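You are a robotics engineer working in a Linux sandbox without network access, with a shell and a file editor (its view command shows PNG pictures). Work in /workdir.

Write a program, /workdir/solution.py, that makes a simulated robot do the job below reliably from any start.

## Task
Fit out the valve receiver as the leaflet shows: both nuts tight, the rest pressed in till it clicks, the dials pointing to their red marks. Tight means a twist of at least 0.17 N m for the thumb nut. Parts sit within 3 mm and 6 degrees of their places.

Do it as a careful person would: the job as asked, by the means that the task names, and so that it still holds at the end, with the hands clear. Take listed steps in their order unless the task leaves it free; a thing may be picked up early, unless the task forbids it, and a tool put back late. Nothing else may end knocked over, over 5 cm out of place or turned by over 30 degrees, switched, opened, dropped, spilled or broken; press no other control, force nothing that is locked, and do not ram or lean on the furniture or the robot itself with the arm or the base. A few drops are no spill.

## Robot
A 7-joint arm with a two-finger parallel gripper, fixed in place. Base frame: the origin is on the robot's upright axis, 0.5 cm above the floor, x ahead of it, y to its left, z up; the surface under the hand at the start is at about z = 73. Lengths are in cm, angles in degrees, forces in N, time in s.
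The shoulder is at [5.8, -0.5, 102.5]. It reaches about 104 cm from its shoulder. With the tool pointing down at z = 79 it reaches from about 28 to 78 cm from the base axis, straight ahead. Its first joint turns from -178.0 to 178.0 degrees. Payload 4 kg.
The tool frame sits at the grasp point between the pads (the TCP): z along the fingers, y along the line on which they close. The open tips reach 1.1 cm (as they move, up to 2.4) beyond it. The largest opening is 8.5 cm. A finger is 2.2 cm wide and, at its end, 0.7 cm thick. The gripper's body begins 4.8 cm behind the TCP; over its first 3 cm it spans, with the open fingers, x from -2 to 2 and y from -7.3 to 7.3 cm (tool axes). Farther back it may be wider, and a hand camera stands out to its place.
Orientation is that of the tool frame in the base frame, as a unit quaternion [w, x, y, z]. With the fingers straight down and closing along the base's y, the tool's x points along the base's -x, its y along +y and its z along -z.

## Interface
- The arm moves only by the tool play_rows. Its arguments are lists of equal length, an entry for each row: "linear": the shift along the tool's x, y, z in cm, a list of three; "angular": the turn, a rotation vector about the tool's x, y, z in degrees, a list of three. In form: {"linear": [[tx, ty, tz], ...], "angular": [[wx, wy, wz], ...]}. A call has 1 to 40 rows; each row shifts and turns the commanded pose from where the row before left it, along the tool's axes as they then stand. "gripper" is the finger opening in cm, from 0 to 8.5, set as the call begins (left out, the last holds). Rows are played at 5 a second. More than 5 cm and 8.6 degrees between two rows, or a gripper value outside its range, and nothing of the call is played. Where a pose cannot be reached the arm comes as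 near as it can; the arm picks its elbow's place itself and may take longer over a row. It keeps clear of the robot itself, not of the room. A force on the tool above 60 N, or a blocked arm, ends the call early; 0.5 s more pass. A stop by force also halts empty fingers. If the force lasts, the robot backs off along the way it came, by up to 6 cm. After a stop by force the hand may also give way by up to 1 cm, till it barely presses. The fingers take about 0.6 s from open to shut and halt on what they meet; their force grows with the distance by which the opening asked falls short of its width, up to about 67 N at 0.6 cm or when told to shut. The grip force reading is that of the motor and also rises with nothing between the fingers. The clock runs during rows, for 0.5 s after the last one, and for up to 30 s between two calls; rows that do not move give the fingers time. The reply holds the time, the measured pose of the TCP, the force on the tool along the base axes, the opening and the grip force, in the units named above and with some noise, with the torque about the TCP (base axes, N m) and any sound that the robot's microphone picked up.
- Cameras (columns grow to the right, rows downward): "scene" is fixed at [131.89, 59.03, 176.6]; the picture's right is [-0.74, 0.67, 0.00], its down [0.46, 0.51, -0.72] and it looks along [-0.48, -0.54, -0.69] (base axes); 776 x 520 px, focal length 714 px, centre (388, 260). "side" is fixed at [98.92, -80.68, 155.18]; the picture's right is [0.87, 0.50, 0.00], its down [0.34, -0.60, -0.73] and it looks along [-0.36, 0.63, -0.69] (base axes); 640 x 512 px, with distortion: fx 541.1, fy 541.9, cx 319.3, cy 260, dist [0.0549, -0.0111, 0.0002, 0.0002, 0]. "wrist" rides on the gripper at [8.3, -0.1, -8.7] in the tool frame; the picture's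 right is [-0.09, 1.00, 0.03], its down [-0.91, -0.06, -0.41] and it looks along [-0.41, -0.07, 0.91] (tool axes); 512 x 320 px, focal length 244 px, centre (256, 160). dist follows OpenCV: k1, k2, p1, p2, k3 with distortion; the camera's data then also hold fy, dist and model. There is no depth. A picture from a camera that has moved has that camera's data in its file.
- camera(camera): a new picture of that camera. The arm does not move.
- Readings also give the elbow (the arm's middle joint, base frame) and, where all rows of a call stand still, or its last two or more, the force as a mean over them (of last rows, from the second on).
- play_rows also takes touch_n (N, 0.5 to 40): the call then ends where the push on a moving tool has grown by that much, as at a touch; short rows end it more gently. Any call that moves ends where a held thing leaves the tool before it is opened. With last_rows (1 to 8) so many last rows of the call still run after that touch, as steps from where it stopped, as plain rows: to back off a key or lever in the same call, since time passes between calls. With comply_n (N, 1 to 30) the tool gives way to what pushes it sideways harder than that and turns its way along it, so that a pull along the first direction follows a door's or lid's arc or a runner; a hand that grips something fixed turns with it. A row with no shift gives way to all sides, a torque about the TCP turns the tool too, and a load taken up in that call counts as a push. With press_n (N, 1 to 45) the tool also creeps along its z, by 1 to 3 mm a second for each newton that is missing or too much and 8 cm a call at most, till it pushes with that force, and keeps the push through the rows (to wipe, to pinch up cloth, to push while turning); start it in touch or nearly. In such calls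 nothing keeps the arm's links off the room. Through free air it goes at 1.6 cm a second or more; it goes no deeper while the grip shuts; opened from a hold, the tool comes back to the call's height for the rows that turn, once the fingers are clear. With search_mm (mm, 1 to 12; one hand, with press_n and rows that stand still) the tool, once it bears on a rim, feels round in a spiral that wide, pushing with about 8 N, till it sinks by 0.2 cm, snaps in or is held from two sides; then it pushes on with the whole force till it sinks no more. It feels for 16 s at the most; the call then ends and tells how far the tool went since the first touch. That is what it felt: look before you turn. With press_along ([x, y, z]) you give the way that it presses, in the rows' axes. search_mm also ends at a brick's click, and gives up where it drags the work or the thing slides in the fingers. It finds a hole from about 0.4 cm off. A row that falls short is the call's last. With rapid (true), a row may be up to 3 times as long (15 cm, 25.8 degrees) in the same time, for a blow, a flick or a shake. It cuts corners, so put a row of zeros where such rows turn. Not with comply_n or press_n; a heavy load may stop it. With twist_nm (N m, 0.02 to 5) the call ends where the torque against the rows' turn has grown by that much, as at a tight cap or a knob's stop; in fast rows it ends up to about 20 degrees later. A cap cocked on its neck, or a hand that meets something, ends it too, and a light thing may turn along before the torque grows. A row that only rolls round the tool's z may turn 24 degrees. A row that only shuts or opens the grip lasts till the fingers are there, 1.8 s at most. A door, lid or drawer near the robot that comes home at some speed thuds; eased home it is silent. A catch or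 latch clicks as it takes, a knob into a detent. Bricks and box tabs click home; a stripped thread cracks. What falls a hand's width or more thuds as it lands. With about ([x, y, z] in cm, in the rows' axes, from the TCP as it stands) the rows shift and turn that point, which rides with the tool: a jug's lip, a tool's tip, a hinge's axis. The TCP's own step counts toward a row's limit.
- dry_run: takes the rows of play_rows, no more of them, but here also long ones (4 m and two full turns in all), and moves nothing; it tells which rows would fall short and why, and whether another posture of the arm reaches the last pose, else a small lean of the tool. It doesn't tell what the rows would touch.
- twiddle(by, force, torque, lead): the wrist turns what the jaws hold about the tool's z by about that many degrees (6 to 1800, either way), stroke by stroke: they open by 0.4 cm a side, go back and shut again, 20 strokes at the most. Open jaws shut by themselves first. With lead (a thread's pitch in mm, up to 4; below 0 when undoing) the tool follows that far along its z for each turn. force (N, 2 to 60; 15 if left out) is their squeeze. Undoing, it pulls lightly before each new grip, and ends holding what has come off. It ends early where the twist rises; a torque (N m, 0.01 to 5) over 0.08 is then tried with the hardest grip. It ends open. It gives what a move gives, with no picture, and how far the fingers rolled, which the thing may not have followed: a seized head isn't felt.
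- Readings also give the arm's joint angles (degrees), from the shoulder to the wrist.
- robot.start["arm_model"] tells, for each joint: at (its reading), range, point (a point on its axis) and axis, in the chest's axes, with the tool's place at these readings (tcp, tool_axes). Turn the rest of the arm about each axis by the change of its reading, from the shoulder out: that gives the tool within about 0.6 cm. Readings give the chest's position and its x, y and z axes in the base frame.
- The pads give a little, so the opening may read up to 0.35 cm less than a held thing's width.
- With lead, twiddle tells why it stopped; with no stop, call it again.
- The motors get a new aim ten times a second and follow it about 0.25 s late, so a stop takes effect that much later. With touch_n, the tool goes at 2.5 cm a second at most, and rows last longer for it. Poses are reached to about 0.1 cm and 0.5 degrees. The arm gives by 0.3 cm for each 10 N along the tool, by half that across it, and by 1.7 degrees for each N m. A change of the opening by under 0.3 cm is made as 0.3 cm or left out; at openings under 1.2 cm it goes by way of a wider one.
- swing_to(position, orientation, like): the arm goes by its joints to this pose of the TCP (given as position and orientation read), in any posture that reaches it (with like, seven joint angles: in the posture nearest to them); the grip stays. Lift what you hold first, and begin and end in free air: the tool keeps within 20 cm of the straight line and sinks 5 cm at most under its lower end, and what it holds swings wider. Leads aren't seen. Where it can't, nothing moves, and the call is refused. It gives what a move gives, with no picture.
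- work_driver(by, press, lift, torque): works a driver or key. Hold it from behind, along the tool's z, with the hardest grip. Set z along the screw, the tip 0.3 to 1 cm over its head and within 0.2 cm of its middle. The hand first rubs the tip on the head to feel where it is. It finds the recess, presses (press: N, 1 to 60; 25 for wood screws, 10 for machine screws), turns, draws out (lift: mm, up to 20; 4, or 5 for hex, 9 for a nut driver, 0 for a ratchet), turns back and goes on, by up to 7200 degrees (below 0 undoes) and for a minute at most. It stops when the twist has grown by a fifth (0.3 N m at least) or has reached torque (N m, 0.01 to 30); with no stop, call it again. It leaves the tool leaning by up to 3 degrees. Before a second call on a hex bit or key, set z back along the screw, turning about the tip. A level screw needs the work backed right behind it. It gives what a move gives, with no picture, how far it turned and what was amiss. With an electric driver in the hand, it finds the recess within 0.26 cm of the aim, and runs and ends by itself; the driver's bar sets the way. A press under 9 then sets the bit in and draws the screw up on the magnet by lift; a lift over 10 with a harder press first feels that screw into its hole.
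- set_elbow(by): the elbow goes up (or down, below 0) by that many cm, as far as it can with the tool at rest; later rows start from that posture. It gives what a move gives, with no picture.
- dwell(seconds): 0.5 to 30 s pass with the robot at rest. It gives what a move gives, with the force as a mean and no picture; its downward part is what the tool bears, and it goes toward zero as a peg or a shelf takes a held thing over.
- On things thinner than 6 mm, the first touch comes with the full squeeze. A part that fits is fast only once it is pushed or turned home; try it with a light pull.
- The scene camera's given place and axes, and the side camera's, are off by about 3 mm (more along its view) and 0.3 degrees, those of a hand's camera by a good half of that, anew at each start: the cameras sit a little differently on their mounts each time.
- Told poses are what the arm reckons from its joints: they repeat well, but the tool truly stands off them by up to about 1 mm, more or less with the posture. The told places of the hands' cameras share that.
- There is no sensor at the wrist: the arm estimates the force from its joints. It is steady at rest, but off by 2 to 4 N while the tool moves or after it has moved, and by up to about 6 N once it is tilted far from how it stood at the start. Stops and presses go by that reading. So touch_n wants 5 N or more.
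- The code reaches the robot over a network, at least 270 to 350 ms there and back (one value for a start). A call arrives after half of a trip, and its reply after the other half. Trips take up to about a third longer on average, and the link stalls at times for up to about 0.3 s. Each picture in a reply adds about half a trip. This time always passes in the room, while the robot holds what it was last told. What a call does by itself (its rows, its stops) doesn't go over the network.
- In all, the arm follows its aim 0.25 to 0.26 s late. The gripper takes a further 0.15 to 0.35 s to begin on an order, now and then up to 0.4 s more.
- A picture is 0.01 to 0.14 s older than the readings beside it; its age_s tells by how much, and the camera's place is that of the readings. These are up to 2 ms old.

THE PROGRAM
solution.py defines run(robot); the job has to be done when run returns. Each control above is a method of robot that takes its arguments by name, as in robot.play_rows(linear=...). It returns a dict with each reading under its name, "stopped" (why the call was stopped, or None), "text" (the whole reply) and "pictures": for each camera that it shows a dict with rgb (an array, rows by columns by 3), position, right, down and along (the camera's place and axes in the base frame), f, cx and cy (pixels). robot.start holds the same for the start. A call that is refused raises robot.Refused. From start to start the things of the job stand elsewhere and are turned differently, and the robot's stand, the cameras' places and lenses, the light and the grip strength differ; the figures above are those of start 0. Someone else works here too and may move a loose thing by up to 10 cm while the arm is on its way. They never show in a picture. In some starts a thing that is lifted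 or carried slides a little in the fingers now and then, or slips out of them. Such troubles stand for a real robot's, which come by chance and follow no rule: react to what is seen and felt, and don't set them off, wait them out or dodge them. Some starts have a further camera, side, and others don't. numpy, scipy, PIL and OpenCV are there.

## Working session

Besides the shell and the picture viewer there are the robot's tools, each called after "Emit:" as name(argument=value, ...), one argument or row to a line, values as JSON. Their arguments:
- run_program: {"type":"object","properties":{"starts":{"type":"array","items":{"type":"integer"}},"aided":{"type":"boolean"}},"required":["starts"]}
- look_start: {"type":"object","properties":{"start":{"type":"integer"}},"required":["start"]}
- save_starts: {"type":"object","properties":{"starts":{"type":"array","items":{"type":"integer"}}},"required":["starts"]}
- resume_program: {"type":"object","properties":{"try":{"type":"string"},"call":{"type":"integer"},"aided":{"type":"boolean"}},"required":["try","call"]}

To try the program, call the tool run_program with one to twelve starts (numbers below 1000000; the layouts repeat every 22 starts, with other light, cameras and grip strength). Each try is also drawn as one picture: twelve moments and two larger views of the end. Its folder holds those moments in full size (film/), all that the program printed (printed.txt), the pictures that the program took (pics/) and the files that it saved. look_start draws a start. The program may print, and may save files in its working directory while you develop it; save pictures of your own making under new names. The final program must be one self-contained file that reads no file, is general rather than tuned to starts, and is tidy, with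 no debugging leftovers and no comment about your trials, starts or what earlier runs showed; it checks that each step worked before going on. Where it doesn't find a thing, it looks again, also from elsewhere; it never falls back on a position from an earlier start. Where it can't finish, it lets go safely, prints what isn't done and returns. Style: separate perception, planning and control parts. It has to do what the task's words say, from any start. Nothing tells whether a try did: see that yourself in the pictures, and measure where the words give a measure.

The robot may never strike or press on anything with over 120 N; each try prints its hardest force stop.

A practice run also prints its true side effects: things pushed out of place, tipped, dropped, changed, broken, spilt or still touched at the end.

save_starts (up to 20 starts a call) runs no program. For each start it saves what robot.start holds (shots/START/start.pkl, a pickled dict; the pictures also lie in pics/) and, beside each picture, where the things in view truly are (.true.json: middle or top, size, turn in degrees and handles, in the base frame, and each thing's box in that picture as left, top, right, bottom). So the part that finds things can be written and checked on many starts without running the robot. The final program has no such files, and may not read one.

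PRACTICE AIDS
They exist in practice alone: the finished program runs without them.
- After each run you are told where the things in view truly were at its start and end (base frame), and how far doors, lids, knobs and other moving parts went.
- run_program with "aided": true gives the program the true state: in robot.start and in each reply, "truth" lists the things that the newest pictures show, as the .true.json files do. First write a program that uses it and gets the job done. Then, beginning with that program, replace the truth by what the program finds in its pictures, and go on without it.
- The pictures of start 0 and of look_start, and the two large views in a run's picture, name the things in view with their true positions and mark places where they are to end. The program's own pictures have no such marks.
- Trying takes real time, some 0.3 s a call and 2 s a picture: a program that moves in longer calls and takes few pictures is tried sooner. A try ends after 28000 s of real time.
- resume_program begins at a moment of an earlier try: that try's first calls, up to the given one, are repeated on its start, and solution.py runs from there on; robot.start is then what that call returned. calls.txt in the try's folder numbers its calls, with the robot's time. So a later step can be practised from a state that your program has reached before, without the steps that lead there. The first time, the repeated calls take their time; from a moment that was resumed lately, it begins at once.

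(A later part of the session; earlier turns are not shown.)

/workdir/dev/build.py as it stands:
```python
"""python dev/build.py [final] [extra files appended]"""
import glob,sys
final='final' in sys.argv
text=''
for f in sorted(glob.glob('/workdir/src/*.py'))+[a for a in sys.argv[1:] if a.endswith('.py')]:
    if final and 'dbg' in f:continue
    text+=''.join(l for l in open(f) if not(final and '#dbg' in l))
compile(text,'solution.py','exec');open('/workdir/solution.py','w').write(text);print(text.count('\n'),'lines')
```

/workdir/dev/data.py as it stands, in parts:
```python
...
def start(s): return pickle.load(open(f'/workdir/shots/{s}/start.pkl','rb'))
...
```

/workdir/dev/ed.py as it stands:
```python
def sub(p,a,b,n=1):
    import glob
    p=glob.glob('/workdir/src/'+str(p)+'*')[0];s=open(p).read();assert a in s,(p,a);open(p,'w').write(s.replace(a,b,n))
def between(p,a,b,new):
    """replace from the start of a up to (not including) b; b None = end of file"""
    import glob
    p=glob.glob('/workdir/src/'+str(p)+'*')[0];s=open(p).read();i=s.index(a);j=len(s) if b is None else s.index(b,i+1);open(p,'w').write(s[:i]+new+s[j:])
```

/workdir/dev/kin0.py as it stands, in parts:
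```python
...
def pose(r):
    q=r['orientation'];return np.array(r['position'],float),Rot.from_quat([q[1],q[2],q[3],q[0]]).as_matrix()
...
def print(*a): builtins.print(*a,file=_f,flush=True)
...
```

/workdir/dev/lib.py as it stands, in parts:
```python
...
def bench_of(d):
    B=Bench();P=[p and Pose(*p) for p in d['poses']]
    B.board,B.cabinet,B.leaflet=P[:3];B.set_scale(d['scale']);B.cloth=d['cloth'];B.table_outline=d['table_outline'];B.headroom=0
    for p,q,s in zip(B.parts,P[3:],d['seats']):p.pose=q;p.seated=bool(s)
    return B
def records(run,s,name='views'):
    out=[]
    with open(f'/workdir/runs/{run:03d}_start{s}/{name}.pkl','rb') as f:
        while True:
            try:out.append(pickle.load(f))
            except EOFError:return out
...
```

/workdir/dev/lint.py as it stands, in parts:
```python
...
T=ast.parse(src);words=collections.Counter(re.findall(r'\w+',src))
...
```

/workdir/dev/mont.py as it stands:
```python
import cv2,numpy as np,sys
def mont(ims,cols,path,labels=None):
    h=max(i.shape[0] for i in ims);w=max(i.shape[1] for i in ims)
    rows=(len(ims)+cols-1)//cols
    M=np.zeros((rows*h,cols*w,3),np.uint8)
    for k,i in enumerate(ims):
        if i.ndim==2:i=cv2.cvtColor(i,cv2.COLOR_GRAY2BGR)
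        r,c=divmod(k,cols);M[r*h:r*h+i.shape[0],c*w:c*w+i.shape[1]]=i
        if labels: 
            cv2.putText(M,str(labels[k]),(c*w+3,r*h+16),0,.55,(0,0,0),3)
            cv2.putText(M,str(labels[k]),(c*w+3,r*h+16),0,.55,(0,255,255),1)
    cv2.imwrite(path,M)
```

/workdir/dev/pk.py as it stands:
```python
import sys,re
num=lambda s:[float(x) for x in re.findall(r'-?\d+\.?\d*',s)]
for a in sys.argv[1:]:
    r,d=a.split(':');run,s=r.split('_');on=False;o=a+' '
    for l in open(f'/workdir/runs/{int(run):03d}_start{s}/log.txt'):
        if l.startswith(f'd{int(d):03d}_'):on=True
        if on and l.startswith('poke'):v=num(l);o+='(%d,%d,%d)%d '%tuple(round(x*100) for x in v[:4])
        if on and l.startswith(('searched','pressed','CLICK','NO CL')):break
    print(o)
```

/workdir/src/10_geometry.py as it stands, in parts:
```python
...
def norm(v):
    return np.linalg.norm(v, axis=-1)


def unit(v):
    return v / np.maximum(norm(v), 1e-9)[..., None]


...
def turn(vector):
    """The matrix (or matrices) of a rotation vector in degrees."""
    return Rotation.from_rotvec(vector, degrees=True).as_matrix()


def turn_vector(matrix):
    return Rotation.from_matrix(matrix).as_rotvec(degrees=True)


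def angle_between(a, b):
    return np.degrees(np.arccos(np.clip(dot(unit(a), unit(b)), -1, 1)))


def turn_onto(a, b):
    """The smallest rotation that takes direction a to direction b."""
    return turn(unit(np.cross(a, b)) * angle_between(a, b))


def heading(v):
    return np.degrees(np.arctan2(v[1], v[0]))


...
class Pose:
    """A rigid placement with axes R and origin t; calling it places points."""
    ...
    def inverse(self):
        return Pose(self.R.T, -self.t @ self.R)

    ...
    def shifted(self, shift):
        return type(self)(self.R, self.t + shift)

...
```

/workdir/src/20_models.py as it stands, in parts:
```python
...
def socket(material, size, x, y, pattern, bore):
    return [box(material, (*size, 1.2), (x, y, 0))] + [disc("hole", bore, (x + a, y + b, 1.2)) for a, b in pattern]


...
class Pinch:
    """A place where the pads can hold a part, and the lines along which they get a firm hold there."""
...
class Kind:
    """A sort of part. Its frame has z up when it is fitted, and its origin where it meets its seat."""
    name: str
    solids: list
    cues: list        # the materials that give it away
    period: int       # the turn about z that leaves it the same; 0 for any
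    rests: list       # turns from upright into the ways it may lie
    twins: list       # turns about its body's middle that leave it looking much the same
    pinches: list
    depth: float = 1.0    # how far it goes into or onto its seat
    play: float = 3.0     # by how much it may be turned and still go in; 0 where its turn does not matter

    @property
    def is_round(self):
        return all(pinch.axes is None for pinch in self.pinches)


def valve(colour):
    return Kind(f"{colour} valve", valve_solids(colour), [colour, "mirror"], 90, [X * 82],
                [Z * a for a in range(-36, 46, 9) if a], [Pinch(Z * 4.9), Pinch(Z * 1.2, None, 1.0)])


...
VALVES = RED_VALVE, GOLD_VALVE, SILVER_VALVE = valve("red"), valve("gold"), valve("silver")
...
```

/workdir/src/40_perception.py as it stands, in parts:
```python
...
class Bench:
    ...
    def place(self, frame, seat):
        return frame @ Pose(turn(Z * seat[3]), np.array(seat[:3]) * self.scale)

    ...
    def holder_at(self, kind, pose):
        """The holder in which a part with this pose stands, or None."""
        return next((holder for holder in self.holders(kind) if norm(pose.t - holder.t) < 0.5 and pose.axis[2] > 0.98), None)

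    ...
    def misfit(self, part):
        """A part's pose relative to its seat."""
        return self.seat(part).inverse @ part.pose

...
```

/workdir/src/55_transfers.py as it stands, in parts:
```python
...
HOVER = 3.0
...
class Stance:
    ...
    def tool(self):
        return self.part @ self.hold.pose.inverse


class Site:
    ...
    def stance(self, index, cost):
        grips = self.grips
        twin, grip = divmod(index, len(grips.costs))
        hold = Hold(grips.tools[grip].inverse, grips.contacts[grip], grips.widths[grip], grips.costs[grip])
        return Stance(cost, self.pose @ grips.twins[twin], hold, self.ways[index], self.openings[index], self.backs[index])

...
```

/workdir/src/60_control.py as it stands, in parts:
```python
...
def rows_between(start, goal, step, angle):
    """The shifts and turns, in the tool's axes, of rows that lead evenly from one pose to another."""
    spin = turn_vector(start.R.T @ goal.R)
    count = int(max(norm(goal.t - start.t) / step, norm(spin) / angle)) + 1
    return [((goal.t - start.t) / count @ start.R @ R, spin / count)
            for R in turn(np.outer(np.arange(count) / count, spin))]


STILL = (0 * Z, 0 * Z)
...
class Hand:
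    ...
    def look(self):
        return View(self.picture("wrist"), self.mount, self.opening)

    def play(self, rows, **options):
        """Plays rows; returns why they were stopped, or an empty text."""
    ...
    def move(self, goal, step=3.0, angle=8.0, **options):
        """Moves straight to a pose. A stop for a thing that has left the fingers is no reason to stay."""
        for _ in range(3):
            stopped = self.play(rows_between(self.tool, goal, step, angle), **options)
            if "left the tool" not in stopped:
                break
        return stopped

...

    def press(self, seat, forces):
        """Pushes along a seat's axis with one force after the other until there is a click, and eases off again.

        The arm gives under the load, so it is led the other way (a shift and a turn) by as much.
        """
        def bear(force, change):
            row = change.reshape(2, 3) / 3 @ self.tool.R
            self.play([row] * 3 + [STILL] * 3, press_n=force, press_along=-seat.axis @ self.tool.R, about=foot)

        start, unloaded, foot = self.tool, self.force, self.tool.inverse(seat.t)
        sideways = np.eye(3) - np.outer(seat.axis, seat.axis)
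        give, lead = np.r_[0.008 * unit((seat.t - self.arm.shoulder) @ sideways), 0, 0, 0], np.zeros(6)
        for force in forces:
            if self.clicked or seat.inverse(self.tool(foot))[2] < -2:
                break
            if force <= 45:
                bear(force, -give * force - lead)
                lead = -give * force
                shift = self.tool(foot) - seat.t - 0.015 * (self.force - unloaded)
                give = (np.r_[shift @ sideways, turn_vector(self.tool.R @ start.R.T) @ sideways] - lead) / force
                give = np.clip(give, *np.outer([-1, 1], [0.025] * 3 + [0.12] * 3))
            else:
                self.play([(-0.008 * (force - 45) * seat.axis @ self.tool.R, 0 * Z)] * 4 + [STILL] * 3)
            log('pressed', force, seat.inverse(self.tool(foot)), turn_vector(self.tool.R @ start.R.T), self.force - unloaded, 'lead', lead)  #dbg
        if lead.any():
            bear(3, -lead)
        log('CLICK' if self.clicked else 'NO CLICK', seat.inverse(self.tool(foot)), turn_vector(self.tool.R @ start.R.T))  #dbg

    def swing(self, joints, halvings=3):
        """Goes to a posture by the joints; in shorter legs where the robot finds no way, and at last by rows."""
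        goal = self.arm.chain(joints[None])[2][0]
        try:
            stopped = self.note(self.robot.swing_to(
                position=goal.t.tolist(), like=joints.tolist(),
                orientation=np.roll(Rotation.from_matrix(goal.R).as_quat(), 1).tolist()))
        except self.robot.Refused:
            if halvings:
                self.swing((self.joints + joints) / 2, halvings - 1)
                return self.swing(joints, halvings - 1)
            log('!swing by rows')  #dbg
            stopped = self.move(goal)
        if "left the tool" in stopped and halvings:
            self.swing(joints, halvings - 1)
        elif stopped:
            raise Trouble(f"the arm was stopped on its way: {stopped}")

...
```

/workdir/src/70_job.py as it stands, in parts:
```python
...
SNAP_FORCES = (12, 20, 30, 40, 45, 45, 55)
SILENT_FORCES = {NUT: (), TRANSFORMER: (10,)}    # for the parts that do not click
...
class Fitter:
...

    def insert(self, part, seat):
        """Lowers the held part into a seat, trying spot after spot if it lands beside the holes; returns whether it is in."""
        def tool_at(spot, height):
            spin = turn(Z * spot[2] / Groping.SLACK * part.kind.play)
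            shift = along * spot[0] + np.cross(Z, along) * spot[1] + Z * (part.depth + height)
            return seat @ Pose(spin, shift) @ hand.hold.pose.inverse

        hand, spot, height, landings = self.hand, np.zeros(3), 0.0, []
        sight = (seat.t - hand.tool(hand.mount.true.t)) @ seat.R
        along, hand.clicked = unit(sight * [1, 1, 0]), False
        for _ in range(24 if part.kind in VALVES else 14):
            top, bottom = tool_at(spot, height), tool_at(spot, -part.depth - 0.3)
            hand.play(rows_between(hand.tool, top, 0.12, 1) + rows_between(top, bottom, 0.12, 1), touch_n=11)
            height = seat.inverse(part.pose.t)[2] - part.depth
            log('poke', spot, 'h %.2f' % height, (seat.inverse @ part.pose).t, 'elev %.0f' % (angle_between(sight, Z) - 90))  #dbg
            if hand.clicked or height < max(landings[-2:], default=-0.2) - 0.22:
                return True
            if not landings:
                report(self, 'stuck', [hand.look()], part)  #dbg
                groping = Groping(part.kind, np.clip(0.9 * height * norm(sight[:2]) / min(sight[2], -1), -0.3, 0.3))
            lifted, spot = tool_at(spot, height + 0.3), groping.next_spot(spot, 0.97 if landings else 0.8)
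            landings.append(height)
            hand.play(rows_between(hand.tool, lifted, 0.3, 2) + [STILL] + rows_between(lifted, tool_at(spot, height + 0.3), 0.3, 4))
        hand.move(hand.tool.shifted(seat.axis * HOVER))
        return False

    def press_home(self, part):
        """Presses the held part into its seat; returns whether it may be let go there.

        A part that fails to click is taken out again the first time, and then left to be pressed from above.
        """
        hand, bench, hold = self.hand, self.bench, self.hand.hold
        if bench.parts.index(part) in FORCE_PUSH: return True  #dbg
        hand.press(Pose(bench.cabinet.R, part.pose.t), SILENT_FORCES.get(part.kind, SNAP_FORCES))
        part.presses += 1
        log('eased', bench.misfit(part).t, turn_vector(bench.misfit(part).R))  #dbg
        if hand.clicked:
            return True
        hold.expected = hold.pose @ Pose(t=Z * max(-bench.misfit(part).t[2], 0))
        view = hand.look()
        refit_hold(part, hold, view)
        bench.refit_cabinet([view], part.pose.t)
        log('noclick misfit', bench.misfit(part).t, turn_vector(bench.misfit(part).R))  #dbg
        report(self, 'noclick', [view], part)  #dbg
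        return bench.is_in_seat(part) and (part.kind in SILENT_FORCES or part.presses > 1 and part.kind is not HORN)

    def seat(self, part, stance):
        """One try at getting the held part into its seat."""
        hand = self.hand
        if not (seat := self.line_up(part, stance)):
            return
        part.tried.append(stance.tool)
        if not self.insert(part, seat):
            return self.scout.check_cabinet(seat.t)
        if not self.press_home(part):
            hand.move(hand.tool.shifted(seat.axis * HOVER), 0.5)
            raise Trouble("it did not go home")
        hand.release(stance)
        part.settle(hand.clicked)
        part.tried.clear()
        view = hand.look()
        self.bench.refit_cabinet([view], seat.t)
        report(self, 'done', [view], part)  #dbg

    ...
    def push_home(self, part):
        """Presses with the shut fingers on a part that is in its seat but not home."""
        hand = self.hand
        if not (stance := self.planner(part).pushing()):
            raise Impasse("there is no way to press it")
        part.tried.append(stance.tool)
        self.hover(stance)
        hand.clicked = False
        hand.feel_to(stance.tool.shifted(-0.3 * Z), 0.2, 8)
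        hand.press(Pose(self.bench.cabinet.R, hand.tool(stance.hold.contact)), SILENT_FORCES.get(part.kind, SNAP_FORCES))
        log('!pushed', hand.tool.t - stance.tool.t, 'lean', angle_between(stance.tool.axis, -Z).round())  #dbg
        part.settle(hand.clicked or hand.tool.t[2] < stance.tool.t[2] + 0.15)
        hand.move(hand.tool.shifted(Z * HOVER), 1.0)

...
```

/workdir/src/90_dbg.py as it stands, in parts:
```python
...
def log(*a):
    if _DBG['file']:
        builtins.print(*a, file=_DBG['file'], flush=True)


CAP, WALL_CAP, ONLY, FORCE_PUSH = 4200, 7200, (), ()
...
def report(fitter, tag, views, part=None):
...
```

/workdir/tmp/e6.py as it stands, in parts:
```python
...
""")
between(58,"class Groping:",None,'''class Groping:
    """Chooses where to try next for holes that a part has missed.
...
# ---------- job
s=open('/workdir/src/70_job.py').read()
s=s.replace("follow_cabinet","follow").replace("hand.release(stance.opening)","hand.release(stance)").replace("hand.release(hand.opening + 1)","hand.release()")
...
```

```bash
cd /workdir
sed -n 173,521p src/40_perception.py
```

```text
class Bench:
    """Where everything on the table is."""

    def __init__(self):
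        self.scale, self.table = 1.0, NOMINAL_TABLE
        self.board = self.cabinet = self.leaflet = None
        self.board_shape = self.holder_shape = self.cabinet_shape = self.table_outline = None
        self.leaflet_shape = Shape(leaflet_solids(), spacing=1.2)
        self.cloth = np.empty((0, 3))
        self.parts = []
        self.headroom = 28    # how high over the table there may be things that are not yet known

    def place(self, frame, seat):
        return frame @ Pose(turn(Z * seat[3]), np.array(seat[:3]) * self.scale)

    def holders(self, kind):
        """The poses in which a kind of part can stand in the holders on the board."""
        turns = range(0, 360, 90) if kind is HORN else [0]
        return [self.place(self.board, (*seat, angle)) for kinds, seat in HOLDERS if kind in kinds for angle in turns]

    def holder_at(self, kind, pose):
        """The holder in which a part with this pose stands, or None."""
        return next((holder for holder in self.holders(kind) if norm(pose.t - holder.t) < 0.5 and pose.axis[2] > 0.98), None)

    def base(self, point):
        return self.cabinet if self.over_cabinet(point) else self.board

    def ground(self, points):
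        """The height of the table or the board under each point."""
        on_board = (np.abs(self.board.inverse(points))[..., :2] < self.board_shape.bounds[1, :2]).all(-1)
        return np.where(on_board, self.board.t[2], self.table)

    def safe_ground(self, points):
        return np.full(points.shape[:-1], self.table + self.headroom) if self.headroom else self.ground(points)

    def on_table(self, points):
        sides = ConvexHull(self.table_outline[:, :2]).equations
        return (points[..., :2] @ sides[:, :2].T + sides[:, 2] < 0).all(-1)

    def over_cabinet(self, points, margin=0.0):
        return (np.abs(self.cabinet.inverse(points))[..., :2] < self.cabinet_shape.bounds[1, :2] + margin).all(-1)

    def screens(self, but=None, near=None):
        """The bodies that may hide something (near a point) from a camera."""
        return [(self.cabinet_shape, self.cabinet), (self.leaflet_shape, self.leaflet)] + [
            (part.shape, part.pose) for part in self.parts if part.pose and part is not but
            and (near is None or 1.0 < norm(part.middle - near) < part.shape.radius + 6)]

    @property
    def lost(self):
        return [part for part in self.parts if not part.pose]

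    def neighbours(self, part, gap):
        """The loose parts near a part, the nearest first."""
        gaps = {other: norm(other.middle - part.middle) - other.shape.radius
                for other in self.parts if other is not part and other.pose and not other.seated}
        return sorted((other for other in gaps if gaps[other] < gap), key=gaps.get)

    def without(self, parts):
        bench = copy(self)
        bench.parts = [part for part in self.parts if part not in parts]
        return bench

    def obstacles(self, but=None):
        """Points on all that the arm has to keep clear of."""
        bodies = [(self.holder_shape, self.board)] + self.screens(but)
        cloth = [self.cloth + shift for shift in product((-0.4, 0.4), (-0.4, 0.4), [1])]
        return np.vstack([pose(shape.cloud) for shape, pose in bodies if pose] + cloth)

    def find_board(self, views):
        """Finds the board, and with it the table's height and the size of the whole kit."""
        rough = spot_board(views)
        if rough is None:
            return False
        best = None
        for scale, half_turn in product((0.93, 0.97, 1.01), (0, 180)):
            shape = Shape(board_solids(), scale, 0.9)
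            pose = rough @ Pose(turn(Z * half_turn))
            for reaches in ((20, 14, 10, 7), (5, 3, 2, 1.5)):
                fit = fit_edges(shape, pose, views, [3, 3, 1, 0.01, 0.01, 3, 0.03], reaches)
                pose, scale = fit.pose, scale * fit.growth
                shape = Shape(board_solids(), scale, 0.9)
            if best is None or fit.support > best[0]:
                best = fit.support, pose, scale
        support, self.board, scale = best
        self.set_scale(scale)
        return support > 0.25

    def set_scale(self, scale):
        self.scale, self.table = scale, self.board.t[2] - 0.8 * scale
        self.board_shape = Shape(board_solids(), self.scale, 0.5)
        self.holder_shape = Shape(board_solids()[1:], self.scale)
        self.cabinet_shape = Shape(cabinet_solids(), self.scale, 0.5)
        shapes = {kind: Shape(kind.solids, self.scale) for step in STEPS for kind, _ in step}
        self.parts = [Part(kind, shapes[kind], seat) for step in STEPS for kind, seat in step]

    def find_leaflet(self, views):
        """The leaflet stands along the board's edge."""
        beside = self.board @ Pose(t=(0, 13, self.table - self.board.t[2]))
        _, moved = fit_roughly(self.leaflet_shape, [beside], views, [3, 3, 0], [0, 0, 6])
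        fits = [fit_edges(self.leaflet_shape, pose, views, [2, 2, 0.01, 0.01, 0.01, 3], (6, 4, 3, 2), frame=pose)
                for pose in (beside, moved)]
        self.leaflet = max(fits, key=lambda fit: fit.support).pose

    def find_cloth(self, views):
        """Points that fill the space where all views show purple cloth."""
        plan = self.board(level_grid((0, 0, 0), (80, 40), 1.5)).reshape(-1, 3)
        plan = plan[vote_map(views, "purple", plan) > -0.2]
        points = np.vstack([plan + Z * height for height in np.arange(0, 12, 1.5)])
        self.cloth = points[vote_map(views, "purple", points) > 0.3] if len(plan) > 20 else points[:0]

    def find_cabinet(self, views):
        """Finds the black panel with the white sockets."""
        def fitted(pose):
            return fit_edges(shape, pose, seen, [1, 1, 1, 3, 3, 5], (6, 4, 3, 2, 1.5))

        shape = self.cabinet_shape
        grid = level_grid((*self.board.t[:2], self.board.t[2] + 5.4 * self.scale), 55, 1.5)
        black = vote_map(views, "black", grid, [(self.leaflet_shape, self.leaflet)], self.table_outline)
        for point in strongest(peaks(black, grid, 10), 8, 4) + [grid.mean((0, 1))]:
            seen = self.views_of(point, views, [])
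            seeds = np.array_split(spun(shape, point + Z * shape.middle[2], step=10), 6)
            best = max((fitted(fit_roughly(shape, group, seen, [3, 3, 0.3], [1, 1, 10])[1]) for group in seeds),
                       key=lambda fit: fit.support)
            best = max((fitted(self.place(best.pose, (slip, 0, 0, angle))) for slip in (-5.5, 0, 5.5) for angle in (0, 180)),
                       key=lambda fit: fit.support)
            fitted_parts = [(part.shape, self.place(best.pose, part.seat)) for part in self.parts if part.seated]
            log('cabinet q', quality(shape, best.pose, seen, fitted_parts))  #dbg
            if quality(shape, best.pose, seen, fitted_parts) > 0.85 - 0.015 * len(fitted_parts):
                self.move_cabinet(best.pose)
                return True
        return False

    def views_of(self, point, views, screens, count=3):
        """The nearest views that show a point well."""
        around = point + 1.2 * np.array([X, Y, -X, -Y])
        clear = [view for view in views if view.shows(around).all() and not any(
            shape.hides(pose.inverse(point[None] + Z), pose.inverse(view.camera.t))[0] for shape, pose in screens)]
        return sorted(clear, key=lambda view: norm(view.camera.t - point))[:count]

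    def floor(self, points):
        return np.where(self.over_cabinet(points), self.cabinet.t[2], self.ground(points))

    def oddness(self, part, pose):
        """A penalty for a pose in which the part would float, sink into the bench or stand on edge."""
        points = pose(part.shape.vertices)
        clearance = (points[:, 2] - (self.floor if self.over_cabinet(points).all() else self.ground)(points)).min()
        ups = [R[2] for R in turn(np.array([0 * Z, *part.kind.rests]))]
        if part.kind.period == 180:
            lean = min(angle_between(np.abs(pose.R[2]), np.abs(up)) for up in ups)
        else:
            lean = min(abs(angle_between(pose.axis, Z) - angle_between(up, Z)) for up in ups)
        return max(0.8 * (-0.3 - clearance), 0.3 * (clearance - 0.6), 0) + min((lean / 80) ** 2, 0.15)

    def resting(self, part, cue):
        """The ways in which a part may rest on level ground with one material's middle over the origin."""
        points, labels, names = part.shape.patches
        key = points[labels == names.index(cue)].mean(0)
        return [Pose(rest, -rest @ key - Z * ((part.shape.vertices - key) @ rest[2]).min())
                for rest in turn(np.array([0 * Z, *part.kind.rests]))], key

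    def fitted(self, part, pose, views, screens=(), reaches=(3, 2, 1.5), tilt=5):
        """The (quality, pose) of a part after its edges are fitted."""
        pose = fit_edges(part.shape, pose, views, [0.3] * 3 + [tilt, tilt, 5], reaches, screens,
                         Pose(t=pose(part.shape.middle))).pose
        return quality(part.shape, pose, views, screens) - self.oddness(part, pose), pose

    def sharpen(self, part, pose, views, screens):
        """The best (quality, pose) among a pose, tipped versions of it and those that look much the same.

        A pose in which the part stands or lies flat is taken if it is nearly as good.
        """
        def best_of(poses, tilt=5):
            return max((self.fitted(part, pose, views, screens, (4, 3, 2, 1.5, 1.2), tilt) for pose in poses), key=first)

        body = part.shape.solids[0].bounds.mean(0)
        _, pose = best_of([pose] + [pose.turned(turn(level(a) * 14), pose(body)) for a in (0, 120, 240)])
        twins = [pose @ Pose().turned(turn(vector), body) for vector in part.kind.twins]
        if len(twins) > 3:
            twins.sort(key=lambda twin: -quality(part.shape, twin, views))
        mark, pose = best_of([pose] + twins[:3])
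        up = max((pose.R @ axis for axis in ([Z, Y, -Y] if part.kind.period == 180 else [Z])), key=lambda axis: axis[2])
        if angle_between(up, Z) < 25:
            flat_mark, flat = best_of([pose.turned(turn_onto(up, Z), pose(body))], 0.01)
            if flat_mark > mark - 0.05:
                return max(mark, flat_mark), flat
        return mark, pose

    def tumbled(self, part, middle, views, screens):
        """The best (quality, pose) of a part near a point, however it is turned."""
        seeds = [Pose(R, middle) @ Pose(t=-part.shape.middle) for R in Rotation.random(1200, 0).as_matrix()]
        poses = [fit_roughly(part.shape, group, views, [0.15 * part.shape.radius] * 3, [12] * 3)[1]
                 for group in np.array_split(seeds, 60)]
        finds = sorted((self.fitted(part, pose, views, screens) for pose in poses), key=first)
        return max((self.sharpen(part, pose, views, screens) for _, pose in finds[-4:]), key=first)

    def candidates(self, part, views, cue, point):
        """The (quality, pose, views) of a part for each way in which it may rest at a point."""
        seen = self.views_of(point, views, self.screens(part, point))
        for rest in self.resting(part, cue)[0] if seen else []:
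            seeds = [Pose(R, (*point[:2], self.floor(point))) @ rest for R in turn(np.outer(range(0, 360, 10), Z))]
            score, pose = fit_roughly(part.shape, seeds, seen, np.array([0.2, 0.2, 0.1]) * part.shape.radius,
                                      [7, 7, 15], give_up=0.05)
            if score > 0.2:
                yield *self.fitted(part, pose, seen), seen

    def in_holders(self, part, views, centre, radius):
        """The (quality, pose, views) of a part for each holder near a point in which it may stand."""
        for pose in self.holders(part.kind):
            middle = pose(part.shape.middle)
            if norm((middle - centre)[:2]) < radius and (seen := self.views_of(middle, views, self.screens(part, middle))):
                yield *self.fitted(part, pose, seen), seen

    def is_free(self, part, pose):
        """Whether a part could be at a pose without being inside something else."""
        points = pose(part.shape.skin(0.5)[0])
        points = points[points[:, 2] > points[:, 2].min() + 0.4]
        return not any(shape.holds(placed.inverse(points), margin).mean() > 0.3 for shape, placed, margin in [
            (self.holder_shape, self.board, 0.15), *[(*body, 0.3) for body in self.screens(part)]])

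    def places(self, part, cue, views, grid, count):
        """Where over a grid of points, on the table or on the cabinet, one of the part's materials shows."""
        x, y, _ = np.moveaxis(self.leaflet.inverse(grid), -1, 0)
        on_cabinet = grid[0, 0, 2] > self.table + 3
        open_table = (self.over_cabinet(grid) == on_cabinet) & ((np.abs(x) > 21) | (y < 0.5)) & (
            cv2.blur(vote_map(views, "purple", grid + Z), (5, 5)) < -0.2)
        rests, key = self.resting(part, cue)
        known = self.screens()[int(on_cabinet):] + [(self.holder_shape, self.board)] * (cue in ("amber", "brass", "yellow"))
        finds = []
        for height in {round(rest(key)[2] + 0.5 + extra) for rest, extra in [(rests[0], 1), *product(rests, [0])]}:
            votes = np.maximum(vote_map(views, cue, grid + Z * height, known, self.table_outline), -0.2) + 0.2
            finds += peaks(votes * open_table, grid + Z * height, min(0.55 * part.shape.radius, 2.2))
        return strongest(finds, 1.5, count)

    def find_parts(self, parts, views, centre, half, on_cabinet=False):
        """Looks for these parts round a point, the large ones first and the clearest finds first."""
        height = self.cabinet.t[2] - 0.4 if on_cabinet else self.table + 0.4
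        grid = Pose(self.board.R, (*centre[:2], height))(level_grid((0, 0, 0), half, 0.5))
        for part in parts:
            part.pose, part.quality = None, 0.0
        tried = {}
        for size, needed in ((3.5, CLEAR), (2.5, CLEAR), (0, CLEAR), (2.5, FOUND), (0, FOUND)):
            wanted = [part for part in parts if part.pose is None and part.shape.radius > size * self.scale]
            finds = []
            for kind, part in {part.kind: part for part in wanted}.items():
                finds += [(kind, *find) for find in self.in_holders(part, views, centre, norm(np.ones(2) * half))]
                for cue in kind.cues:
                    for point in self.places(part, cue, views, grid, 4 if needed == CLEAR else 12):
                        if (kind, cue, *point) not in tried:
                            tried[kind, cue, *point] = list(self.candidates(part, views, cue, point))
                        finds += [(kind, *find) for find in tried[kind, cue, *point]]
            for kind, mark, pose, seen in sorted(finds, key=lambda find: -find[1]):
                part = next((part for part in wanted if part.kind is kind and part.pose is None), None)
                if part and mark > needed - 0.15 and self.is_free(part, pose):
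                    mark, pose = self.sharpen(part, pose, seen, self.screens(part, pose(part.shape.middle)))
                    if mark > needed:
                        part.pose, part.quality = pose, mark

    def find_table(self, views):
        """The outline of the wood round the board."""
        grid = Pose(self.board.R, (*self.board.t[:2], self.table))(level_grid((0, 0, 0), (70, 45), 1.0))
        wood = sum(np.pad(view.table / 50 - 1, 1)[view.cells(view.project(grid))] * view.shows(grid) for view in views)
        beside_board = (np.abs(self.board.inverse(grid))[..., :2] < self.board_shape.bounds[1, :2] + 5).all(-1)
        areas = cv2.connectedComponents(cv2.morphologyEx(((wood > 0) | beside_board).astype(np.uint8),
                                                         cv2.MORPH_OPEN, np.ones((3, 3))))[1]
        inside = grid[areas == areas[70, 45]]
        self.table_outline = inside[ConvexHull(inside[:, :2]).vertices]

    def find_fixtures(self, views):
        """Finds all but the parts."""
        if not self.find_board(views):
            return False
        self.find_table(views)
        self.find_leaflet(views)
        self.find_cloth(views)
        if not self.find_cabinet(views):
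            return False
        self.headroom = 14
        return True

    def refit(self, part, views):
        """Finds a part anew in close views of the place where it was, and its neighbours with it."""
        part.last_seen = middle = part.middle
        for other in self.neighbours(part, 6):
            screens = self.screens(other, other.middle)
            if len(self.views_of(other.middle, views, screens)) > 1:
                other.last_seen = other.middle
                other.quality, pose = self.sharpen(other, other.pose, views, screens)
                log('neighbour', other.kind.name, '%.2f' % other.quality)  #dbg
                other.pose = pose if other.quality > GONE else None
        mark, pose = self.sharpen(part, part.pose, views, self.screens(part, middle))
        self.find_parts([part], views, middle, 4 if mark > CLEAR else 14, self.over_cabinet(middle))
        log('refit %.2f search %.2f' % (mark, part.quality))  #dbg
        if mark > max(part.quality, FOUND):
            part.pose, part.quality = pose, mark
        if part.quality < 0.9:
            mark, pose = self.tumbled(part, part.middle if part.pose else middle, views, self.screens(part, middle))
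            log('tumbled %.2f' % mark)  #dbg
            if mark > max(part.quality + 0.03, FOUND) and self.is_free(part, pose):
                part.pose, part.quality = pose, mark
        self.find_parts([other for other in self.lost if other is not part], views, middle, 12)
        if part.pose and part.kind in VALVES:
            if holder := self.holder_at(part.kind, part.pose):
                part.pose = Pose(turn_onto(Z, part.pose.axis) @ holder.R, part.pose.t)
            else:
                part.pose = fit_roll(part.shape, part.pose, views)

    def confirm(self, part, view):
        """Corrects a part's pose by a last view from the hand over it; False if it is no longer there."""
        screens = self.screens(part, part.middle)
        part.pose = fit_edges(part.shape, part.pose, [view], [0.1, 0.1, 0.02, 0.3, 0.3, 0.5, 0.015],
                              screens=screens, frame=Pose(t=part.middle)).pose
        return quality(part.shape, part.pose, [view], screens) > GONE

    def refit_board(self, views, near):
        fit = follow(self.board_shape, self.board, views, near, 0.001, self.screens())
        log('board', (fit.pose @ self.board.inverse)(near) - near, 'support %.2f' % fit.support)  #dbg
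        if fit.support > 0.2:
            self.board, self.table = fit.pose, fit.pose.t[2] - 0.8 * self.scale

    def refit_cabinet(self, views, near):
        """Measures the cabinet anew, with the most care near a point; False if the views show that it is not there."""
        screens = [(part.shape, part.pose) for part in self.parts if part.pose and self.over_cabinet(part.middle, 3)]
        share = max(Tracing(self.cabinet_shape, self.cabinet, view, screens).share for view in views)
        if share < (0.05 if self.over_cabinet(near) else 0.25):
            return True
        fit = follow(self.cabinet_shape, self.cabinet, views, near, 0.2, screens)
        change = fit.pose @ self.cabinet.inverse  #dbg
        log('cabinet', change(near) - near, turn_vector(change.R), 'support %.2f share %.2f' % (fit.support, share))  #dbg
        if fit.support > 0.2:
            self.move_cabinet(fit.pose)
        return fit.support > 0.2 or share < 0.2

    def seat(self, part):
        return self.place(self.cabinet, part.seat)

    def misfit(self, part):
        """A part's pose relative to its seat."""
        return self.seat(part).inverse @ part.pose

    def is_in_seat(self, part):
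        misfit = self.misfit(part)
        return norm(misfit.t[:2]) < 0.3 and abs(misfit.t[2]) < 0.75 * part.depth and angle_between(misfit.axis, Z) < 10

    def move_cabinet(self, pose):
        self.cabinet = pose
        for part in self.parts:
            if part.seated:
                part.pose = self.place(pose, part.seat)
```

```bash
cd /workdir/dev && cat > t3.py <<'E'
from lib import *
for s in (17,29):
    for r in records(11,s):
        if 'valve' in r['name'] and ('inspect' in r['name'] or 'done' in r['name']):
            B=bench_of(r['state']);p=B.parts[r['part']]
            if p.pose:
                m=B.misfit(p);t=[t for t in r['truth'] if 'gold' in t['name']][0]
                print(s,r['name'],m.t.round(2),angle_between(m.axis,Z).round(),t['centre'],t['tilt'],t['yaw'])
E
python t3.py; sed -n 1,40p ../src/40_perception.py | grep -n "class Part" -A30
```

```text
17 d023_inspect_goldvalve [22.12 12.98 -6.1 ] 3.0 [45.7, -43.8, 79.3] 0 -95.0
17 d029_done_goldvalve [-0.1   0.03  0.77] 1.0 [66.6, -28.1, 85.2] 4 -172.0
17 d030_inspect_goldvalve [ 0.04 -0.03  0.97] 1.0 [66.6, -28.1, 85.2] 4 -172.0
29 d027_inspect_goldvalve [18.76  3.2  -5.67] 85.0 [59.5, 40.2, 76.4] 85 -6.0
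29 d030_inspect_goldvalve [-24.95 -34.2   -5.73] 83.0 [46.1, -21.1, 75.6] 85 118.0
29 d036_done_goldvalve [ 0.01 -0.22  0.95] 0.0 [46.1, 22.6, 85.2] 5 39.0
29 d037_inspect_goldvalve [-0.02 -0.05  0.95] 3.0 [46.1, 22.6, 85.2] 5 39.0
12:class Part:
13-    kind: Kind
14-    shape: Shape
15-    seat: tuple
16-    pose: Pose = None
17-    quality: float = 0.0
18-    last_seen: np.ndarray = None
19-    seated: bool = False
20-    home: bool = False
21-    done: bool = False
22-    effort: int = 0
23-    presses: int = 0
24-    trouble: str = "it is not fast in its place"
25-    tried: list = field(default_factory=list)    # tool poses at which it has been handled without getting it seated
26-
27-    @property
28-    def middle(self):
29-        return self.pose(self.shape.middle)
30-
31-    @property
32-    def depth(self):
33-        return self.kind.depth * self.shape.scale
34-
35-    def settle(self, home):
36-        """Notes whether a press has brought it home; a nut or a dial is then still to be turned."""
37-        self.seated = self.home = home
38-        self.done = home and self.kind not in (NUT, DIAL)
39-
40-
```

```bash
cd /workdir && awk '/d034_seat/{f=1} f{print; n++} n>12{exit}' runs/011_start29/log.txt | cut -c1-200; python dev/pk.py 11_17:27 11_16:36 | cut -c1-330
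```

```text
d034_seat_goldvalve q 0.52 true-est [-0.14  0.01 -0.19] tilt 4/3 yaw 40.0/-141
   . 287 618.5 play_ {'n': 2, 'd': [0.32, 0.01, 0.5]} p [46.69, 22.61, 88.3] F [0.0, -3.9, 0.7] T [0.48, -0.15, -0.38] g 3.4 32.4 q [17, 48, 0, 72, -17, 87, -29] 
   . 288 620.7 play_ {'n': 13, 'd': [0.85, -0.0, 1.23], 'touch_n': 11} p [46.74, 22.6, 88.29] F [-0.8, -4.2, 0.2] T [0.47, -0.26, -0.36] g 3.4 31.3 q [17, 49, 0, 71, -17, 87, -30] {'stopped': 'stopped
poke [0. 0. 0.] h 0.21 [0.04 0.04 1.18] elev 38
d035_stuck_goldvalve q 0.31 true-est [-0.15  0.13 -0.22] tilt 4/2 yaw 40.0/-141
   . 290 622.8 play_ {'n': 4, 'd': [0.01, -0.0, -0.37]} p [46.9, 22.55, 88.65] F [0.2, -4.0, -0.2] T [0.45, -0.12, -0.46] g 3.4 31.4 q [17, 48, 0, 71, -17, 87, -29] 
   . 291 625.8 play_ {'n': 16, 'd': [1.05, 0.0, 1.5], 'touch_n': 11} p [47.08, 22.55, 88.28] F [0.4, -4.3, -1.5] T [0.46, 0.13, -0.29] g 3.4 31.2 q [17, 49, 0, 70, -17, 88, -29] {'stopped': 'stopped i
poke [-0.25  0.    0.  ] h 0.19 [-0.23  0.23  1.16] elev 38
   . 292 627.3 play_ {'n': 4, 'd': [-0.36, 0.05, -0.13]} p [46.77, 22.59, 88.59] F [0.0, -1.5, -0.8] T [0.26, -0.11, -0.26] g 3.4 31.9 q [17, 48, 0, 71, -17, 87, -29] 
   . 293 630.5 play_ {'n': 16, 'd': [1.05, 0.0, 1.44], 'touch_n': 11} p [46.89, 22.48, 88.04] F [-1.0, -1.8, 0.8] T [0.17, 0.0, -0.31] g 3.4 31.5 q [17, 49, 0, 71, -17, 87, -29] {'stopped': 'stopped i
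poke [-0.15  0.    0.  ] h -0.05 [-0.02  0.23  0.92] elev 38
   . 294 632.1 play_ {'n': 2, 'd': [0.0, 0.0, 0.0], 'gripper': 5.3} p [46.82, 22.49, 87.91] F [-0.44, -1.08, -0.01] T [0.01, -0.15, -0.16] g 5.32 0.1 q [17, 49, 0, 72, -17, 86, -29] 
   . 295 633.7 play_ {'n': 4, 'd': [-1.57, 0.0, -2.56]} p [46.86, 22.51, 90.93] F [0.5, -2.7, -1.3] T [0.41, -0.07, -0.23] g 5.32 0.0 q [17, 47, -1, 70, -17, 90, -30] 
11_17:27 (0,0,0)-17 (12,0,0)-19 (10,0,-10)3 (10,0,10)1 (23,0,0)5 (20,0,-10)2 (20,0,10)3 (0,0,-10)2 (0,0,10)5 (-10,0,0)4 (33,0,0)6 (8,-8,0)-18 (0,0,0)6 (-10,0,0)7 (-5,0,-10)8 (-5,0,10)8 (-20,0,0)8 (10,0,0)8 (-15,0,-10)6 (-15,0,10)7 (5,0,-10)7 (5,0,10)8 (-3,-8,0)9 (-3,8,0)9 (-5,0,-20)8 (-5,0,20)9 (-30,0,0)8 (20,0,0)9 (-12,-10,0)8 
11_16:36 (0,0,0)12 (-10,0,0)13 (-5,0,-10)14 (-5,0,10)-1 (-20,0,0)11 (10,0,0)17 (-15,0,-10)15 (-15,0,10)14 (5,0,-10)16 
```

```bash
cd /workdir && cat dev/ed.py && cat > src/58_groping.py <<'E'


class Groping:
    """Chooses where to try next for holes that a part has missed.

    A spot is a shift along the camera's line of sight, one across it, and a turn.
    """
    SPOTS = np.moveaxis(np.mgrid[-20:21, -12:13, -12:13], 0, -1) * [0.025, 0.025, 1]

    def __init__(self, kind, along):
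        spread = 0.1, 0.05, 3.5 if kind in VALVES else 0.5 * kind.play + 0.01
        self.chances = (1 + ((self.SPOTS - X * along) / spread) ** 2 / 3).prod(-1) ** -2
        self.slack = np.array([0.09, 0.09, 1.5 * kind.play + 0.01])
        self.drifts, self.heights = [], {}

    def missed(self, aimed, reached, height):
        """Notes a try: where it was aimed, and where and how low the part got when it was pressed."""
        self.drifts.append(reached - aimed)
        self.heights[tuple(aimed)] = height
        for spot in (aimed, reached):
            self.chances *= 1 - 0.6 * np.exp(-norm((self.SPOTS - spot) / self.slack) ** 4)

    def next_spot(self, surface):
        """A spot where the part turns out to have sunk below the surface, or else the likeliest one."""
        lowest = min(self.heights, key=self.heights.get)
        if self.heights[lowest] < surface - ENTERED:
            return np.array(lowest)
        likeliest = gaussian_filter(self.chances, self.slack / [0.05, 0.05, 2]).argmax()
        return self.SPOTS.reshape(-1, 3)[likeliest] - np.mean(self.drifts, 0) / 2
E
python - <<'E'
import sys;sys.path.insert(0,'/workdir/dev')
from ed import *
sub('58','class Groping:','ENTERED = 0.2    # how far a part has to sink to count as in its holes\n\n\nclass Groping:')
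s=open('/workdir/src/60_control.py').read()
a=s.index('    def press(self, seat, forces):');b=s.index('    def swing(self')
s=s[:a]+s[b:]+'''

class Press:
    """A push along the z axis of a pose. The arm gives under the load, so it is led the other way by as much."""

    def __init__(self, hand, place):
        self.hand, self.place, self.start, self.unloaded = hand, place, hand.tool, hand.force
        self.foot, self.axis = hand.tool.inverse(place.t), place.axis @ hand.tool.R
        self.sideways = np.eye(3) - np.outer(place.axis, place.axis)
        self.give = np.array([0.008 * unit((place.t - hand.arm.shoulder) @ self.sideways), 0 * Z])    # shift and turn per N
        self.force, self.lead = 0, 0 * self.give

    def bear(self, force, rows=(STILL,) * 3):
        lead = -self.give * force
        step = (lead - self.lead) / 3 @ self.hand.tool.R
        self.force, self.lead = force, lead
        self.hand.play([step] * 3 + list(rows), press_n=force, press_along=-self.axis, about=self.foot)

    def measure_give(self):
        hand = self.hand
        shift = hand.tool(self.foot) - self.place.t - 0.015 * (hand.force - self.unloaded)
        given = np.array([shift, turn_vector(hand.tool.R @ self.start.R.T)]) @ self.sideways - self.lead
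        self.give = np.clip(given / self.force, [[-0.025], [-0.12]], [[0.025], [0.12]])

    def wiggle(self, angle):
        """Presses lightly and turns to and fro, so that pins on the rims of their holes slide in."""
        self.bear(14, [(0 * Z, self.axis * angle / 3 * way) for way in np.repeat([1, -1, -1, 1, 0] if angle else [0], 3)])
        self.place = Pose(self.place.R, self.hand.tool(self.foot))

    def drive(self, forces):
        """Presses with one force after the other until there is a click, and eases off again."""
        hand = self.hand
        for force in forces:
            if hand.clicked or self.place.inverse(hand.tool(self.foot))[2] < -2:
                break
            if force > 45:
                hand.play([(-0.008 * (force - 45) * self.axis, 0 * Z)] * 4 + [STILL] * 3)
            elif force > self.force:
                self.bear(force)
                self.measure_give()
            log('pressed', force, self.place.inverse(hand.tool(self.foot)), turn_vector(hand.tool.R @ self.start.R.T), hand.force - self.unloaded, 'lead', self.lead.ravel())  #dbg
        if self.force:
            self.bear(3)
        log('CLICK' if hand.clicked else 'NO CLICK', self.place.inverse(hand.tool(self.foot)), turn_vector(hand.tool.R @ self.start.R.T))  #dbg
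'''
open('/workdir/src/60_control.py','w').write(s)
s=open('/workdir/src/70_job.py').read()
a=s.index('    def insert(self');b=s.index('    def press_home(self')
s=s[:a]+'''    def insert(self, part, seat, forces=()):
        """Lowers the held part into a seat, trying spot after spot, and presses it; returns whether it found the holes."""
        def tool_at(spot, height):
            return (seat @ Pose(turn(Z * spot[2]))).shifted(mouth([*spot[:2], height]) - seat.t) @ hand.hold.pose.inverse

        hand, spot, landings, groping = self.hand, np.zeros(3), [-0.2], None
        sight = (seat.t - hand.tool(hand.mount.true.t)) @ seat.R
        mouth, hand.clicked = seat @ Pose(turn(Z * heading(sight)), Z * part.depth), False
        top = tool_at(spot, 0.2)
        for _ in range(14):
            way_down = rows_between(top, tool_at(spot, -part.depth - 0.3), 0.12, 1)
            hand.play(rows_between(hand.tool, top, 0.3, 3) + [STILL] + way_down, touch_n=11)
            press, landing = Press(hand, Pose(seat.R, part.pose.t)), mouth.inverse(part.pose.t)[2]
            surface = max(landings[-1], landing)
            at = mouth.inverse(part.pose.t)  #dbg
            if not hand.clicked and landing > surface - ENTERED:
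                press.wiggle(part.kind.play)
            *reached, height = mouth.inverse(part.pose.t)
            log('poke', spot, at, mouth.inverse(part.pose.t), 'elev %.0f' % (angle_between(sight, Z) - 90))  #dbg
            if hand.clicked or height <= surface - ENTERED:
                if self.bench.parts.index(part) in FORCE_PUSH: forces = ()  #dbg
                press.drive(forces)
                return True
            if not groping: report(self, 'stuck', [hand.look()], part)  #dbg
            groping = groping or Groping(part.kind, np.clip(0.9 * landing * norm(sight[:2]) / min(sight[2], -1), -0.3, 0.3))
            groping.missed(spot, np.r_[reached, spot[2]], height)
            landings.append(landing)
            spot = groping.next_spot(landing)
            top = tool_at(spot, surface + 0.35)
            hand.move(hand.tool.shifted(seat.axis * 1.6), 0.55)
        hand.move(hand.tool.shifted(seat.axis * HOVER))
        return False

'''+s[b:]
open('/workdir/src/70_job.py','w').write(s)
between('70','    def press_home(self','        part.presses += 1','''    def may_let_go(self, part):
        """Whether the held part is in its seat after a press.

        A part that fails to click is taken out again the first time, and then left to be pressed from above.
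        """
        hand, bench, hold = self.hand, self.bench, self.hand.hold
        if bench.parts.index(part) in FORCE_PUSH: return True  #dbg
''')
sub('70','if not self.insert(part, seat):','if not self.insert(part, seat, SILENT_FORCES.get(part.kind, SNAP_FORCES)):')
sub('70','if not self.press_home(part):','if not self.may_let_go(part):')
sub('70','hand.press(Pose(self.bench.cabinet.R, hand.tool(stance.hold.contact)), SILENT_FORCES.get(part.kind, SNAP_FORCES))','Press(hand, Pose(self.bench.cabinet.R, hand.tool(stance.hold.contact))).drive(SILENT_FORCES.get(part.kind, SNAP_FORCES))')
sub('40','''            if holder := self.holder_at(part.kind, part.pose):
                part.pose = Pose(turn_onto(Z, part.pose.axis) @ holder.R, part.pose.t)''','''            if socket := self.holder_at(part.kind, part.pose) or norm(self.misfit(part).t[:2]) < 0.3 and self.seat(part):
                part.pose = Pose(turn_onto(socket.axis, part.pose.axis) @ socket.R, part.pose.t)''')
sub('20','play: float = 3.0 ','play: float = 2.0 ')
sub('20','[Pinch(Z * 4.9), Pinch(Z * 1.2, None, 1.0)])','[Pinch(Z * 4.9), Pinch(Z * 1.2, None, 1.0)], play=3)')
E
grep -n "def may_let_go" -A22 src/70_job.py; grep -n "class Pose" -A32 src/10_geometry.py | grep -A3 "__call__"
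```

```text
def sub(p,a,b,n=1):
    import glob
    p=glob.glob('/workdir/src/'+str(p)+'*')[0];s=open(p).read();assert a in s,(p,a);open(p,'w').write(s.replace(a,b,n))
def between(p,a,b,new):
    """replace from the start of a up to (not including) b; b None = end of file"""
    import glob
    p=glob.glob('/workdir/src/'+str(p)+'*')[0];s=open(p).read();i=s.index(a);j=len(s) if b is None else s.index(b,i+1);open(p,'w').write(s[:i]+new+s[j:])
140:    def may_let_go(self, part):
141-        """Whether the held part is in its seat after a press.
142-
143-        A part that fails to click is taken out again the first time, and then left to be pressed from above.
144-        """
145-        hand, bench, hold = self.hand, self.bench, self.hand.hold
146-        if bench.parts.index(part) in FORCE_PUSH: return True  #dbg
147-        part.presses += 1
148-        log('eased', bench.misfit(part).t, turn_vector(bench.misfit(part).R))  #dbg
149-        if hand.clicked:
150-            return True
151-        hold.expected = hold.pose @ Pose(t=Z * max(-bench.misfit(part).t[2], 0))
152-        view = hand.look()
153-        refit_hold(part, hold, view)
154-        bench.refit_cabinet([view], part.pose.t)
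155-        log('noclick misfit', bench.misfit(part).t, turn_vector(bench.misfit(part).R))  #dbg
156-        report(self, 'noclick', [view], part)  #dbg
157-        return bench.is_in_seat(part) and (part.kind in SILENT_FORCES or part.presses > 1 and part.kind is not HORN)
158-
159-    def seat(self, part, stance):
160-        """One try at getting the held part into its seat."""
161-        hand = self.hand
162-        if not (seat := self.line_up(part, stance)):
96-    def __call__(self, points):
97-        return points @ self.R.T + self.t
98-
99-    def __matmul__(self, other):
--
120-    def __call__(self, points):
121-        return np.float32(points) @ np.float32(self.R.swapaxes(1, 2)) + np.float32(self.t[:, None])
122-
123-    def __getitem__(self, index):
```

```bash
cd /workdir && python dev/build.py && python dev/lint.py; cat > tmp/e6.py <<'E'
def experiment(fitter, part):
    bench=fitter.bench
    seat = bench.seat(part); seat = min((seat @ Pose(turn(Z*a)) for a in range(0,360,90)), key=lambda s: norm(turn_vector(s.R.T@part.pose.R)))
    fitter.hand.move(seat.shifted(seat.axis * (part.depth + .25)) @ fitter.hand.hold.pose.inverse, 0.5, 4)
    log('X',fitter.insert(part,seat,SNAP_FORCES))
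E
python dev/resume.py 11_16:25 tmp/e6.py
```

```text
2752 lines
unused import os
odd attrs {'process_time', 'play_rows', 'time', 'equations', 'print', 'query', 'swing_to', 'format_exc'}
long lines [2655, 2667, 2681, 2684, 2691, 2696, 2701, 2704, 2709, 2722, 2742, 2746, 2750]
2776 lines
d025_seat_goldvalve try 011_start16 call 176 402.7 s play_rows
```

Emit:
resume_program(
  try="011_start16",
  call=176,
  aided=true,
)

```text
start 16: the program ran to its end; ended at 454 s after 19 calls; force stops 0; side effects: wireless gold valve is still touched; picture: runs/017_start16/film.png
truly, at the start (base frame, cm): receiver cabinet middle [72.1, -13.6, 76.9], turned 163.0 degrees; iron transformer middle [58.3, 15.3, 75.5], turned -99.0 degrees; red valve middle [54.6, -32.7, 75.1], turned 16.0 degrees; gold valve middle [50.2, -37.2, 77.7], turned -99.0 degrees; silver valve middle [51.9, -49.5, 74.5], turned 86.0 degrees; green tuning coil middle [56.3, -42.7, 77.2], turned 86.0 degrees; orange tuning coil middle [61.9, -45.0, 76.6], turned -132.0 degrees; plug-in condenser middle [44.7, -38.9, 73.7], turned -95.0 degrees; plug-in condenser middle [68.0, -31.7, 74.2], turned -73.0 degrees; tuning dial middle [68.0, 2.2, 74.6], turned 57.0 degrees; tuning dial middle [67.8, 23.8, 73.9], turned 117.0 degrees; pilot light middle [61.3, -37.8, 74.3], turned 150.0 degrees; thumb nut middle [58.4, 2.5, 74.4], turned 130.0 degrees; thumb nut middle [61.1, 8.0, 74.4], turned 1.0 degrees; loudspeaker horn middle [53.3, 7.4, 78.9], turned 176.0 degrees; receiver leaflet middle [35.9, -11.7, 86.1], turned 86.0 degrees
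truly, at the end (base frame, cm): receiver cabinet middle [72.2, -13.6, 76.9], turned 164.0 degrees; iron transformer middle [58.3, 15.3, 75.5], turned -99.0 degrees; red valve middle [54.6, -32.7, 75.1], turned 16.0 degrees; gold valve middle [71.2, -18.0, 82.8], turned -107.0 degrees; silver valve middle [51.9, -49.5, 74.5], turned 86.0 degrees; green tuning coil middle [56.3, -42.7, 77.2], turned 86.0 degrees; orange tuning coil middle [61.9, -45.0, 76.6], turned -132.0 degrees; plug-in condenser middle [74.7, -14.9, 80.4], turned 163.0 degrees; plug-in condenser middle [69.7, -13.4, 80.6], turned 164.0 degrees; tuning dial middle [68.0, 2.1, 74.6], turned 57.0 degrees; tuning dial middle [67.8, 23.8, 73.9], turned 117.0 degrees; pilot light middle [61.3, -37.8, 74.3], turned 150.0 degrees; thumb nut middle [58.4, 2.5, 74.4], turned 130.0 degrees; thumb nut middle [61.1, 8.0, 74.4], turned 1.0 degrees; loudspeaker horn middle [53.3, 7.4, 78.9], turned 176.0 degrees; teal project board middle [58.4, -13.6, 75.2], turned 86.0 degrees
```

```bash
cd /workdir && grep -v '^   \. ' runs/017_start16/log.txt | cut -c1-200; cat runs/017_start16/printed.txt
```

```text
poke [0. 0. 0.] [0.02 0.08 0.05] [0.09 0.08 0.05] elev 55
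d001_stuck_goldvalve q 0.53 true-est [-0.05 -0.05 -0.05] tilt 3/2 yaw -111.0/73
poke [-0.12 -0.04  0.  ] [-0.13  0.02  0.07] [-0.03 -0.01  0.07] elev 55
poke [-0.14 -0.    0.  ] [-0.08 -0.08  0.08] [-0.04 -0.09  0.07] elev 55
poke [-0.05 -0.   -4.  ] [-0.02 -0.1   0.07] [ 0.01 -0.12  0.06] elev 55
poke [-0.04  0.01  4.  ] [ 0.09 -0.07 -0.19] [ 0.09 -0.07 -0.19] elev 55
pressed 12 [ 0.02  0.03 -0.05] [-0.21 -0.26  0.21] [ 0.44 -0.43  9.73] lead [-0.09  0.03  0.   -0.   -0.   -0.  ]
pressed 20 [-0.01  0.   -0.69] [ 0.34 -0.06  0.25] [-1.58  0.84 15.1 ] lead [-0.12 -0.02  0.    0.36  0.44 -0.02]
CLICK [-0.    0.01 -0.68] [ 0.01 -0.11  0.11]
X True
```

```bash
cd /workdir && python dev/build.py && cp -r src tmp/src_run018
```

```text
2752 lines
```

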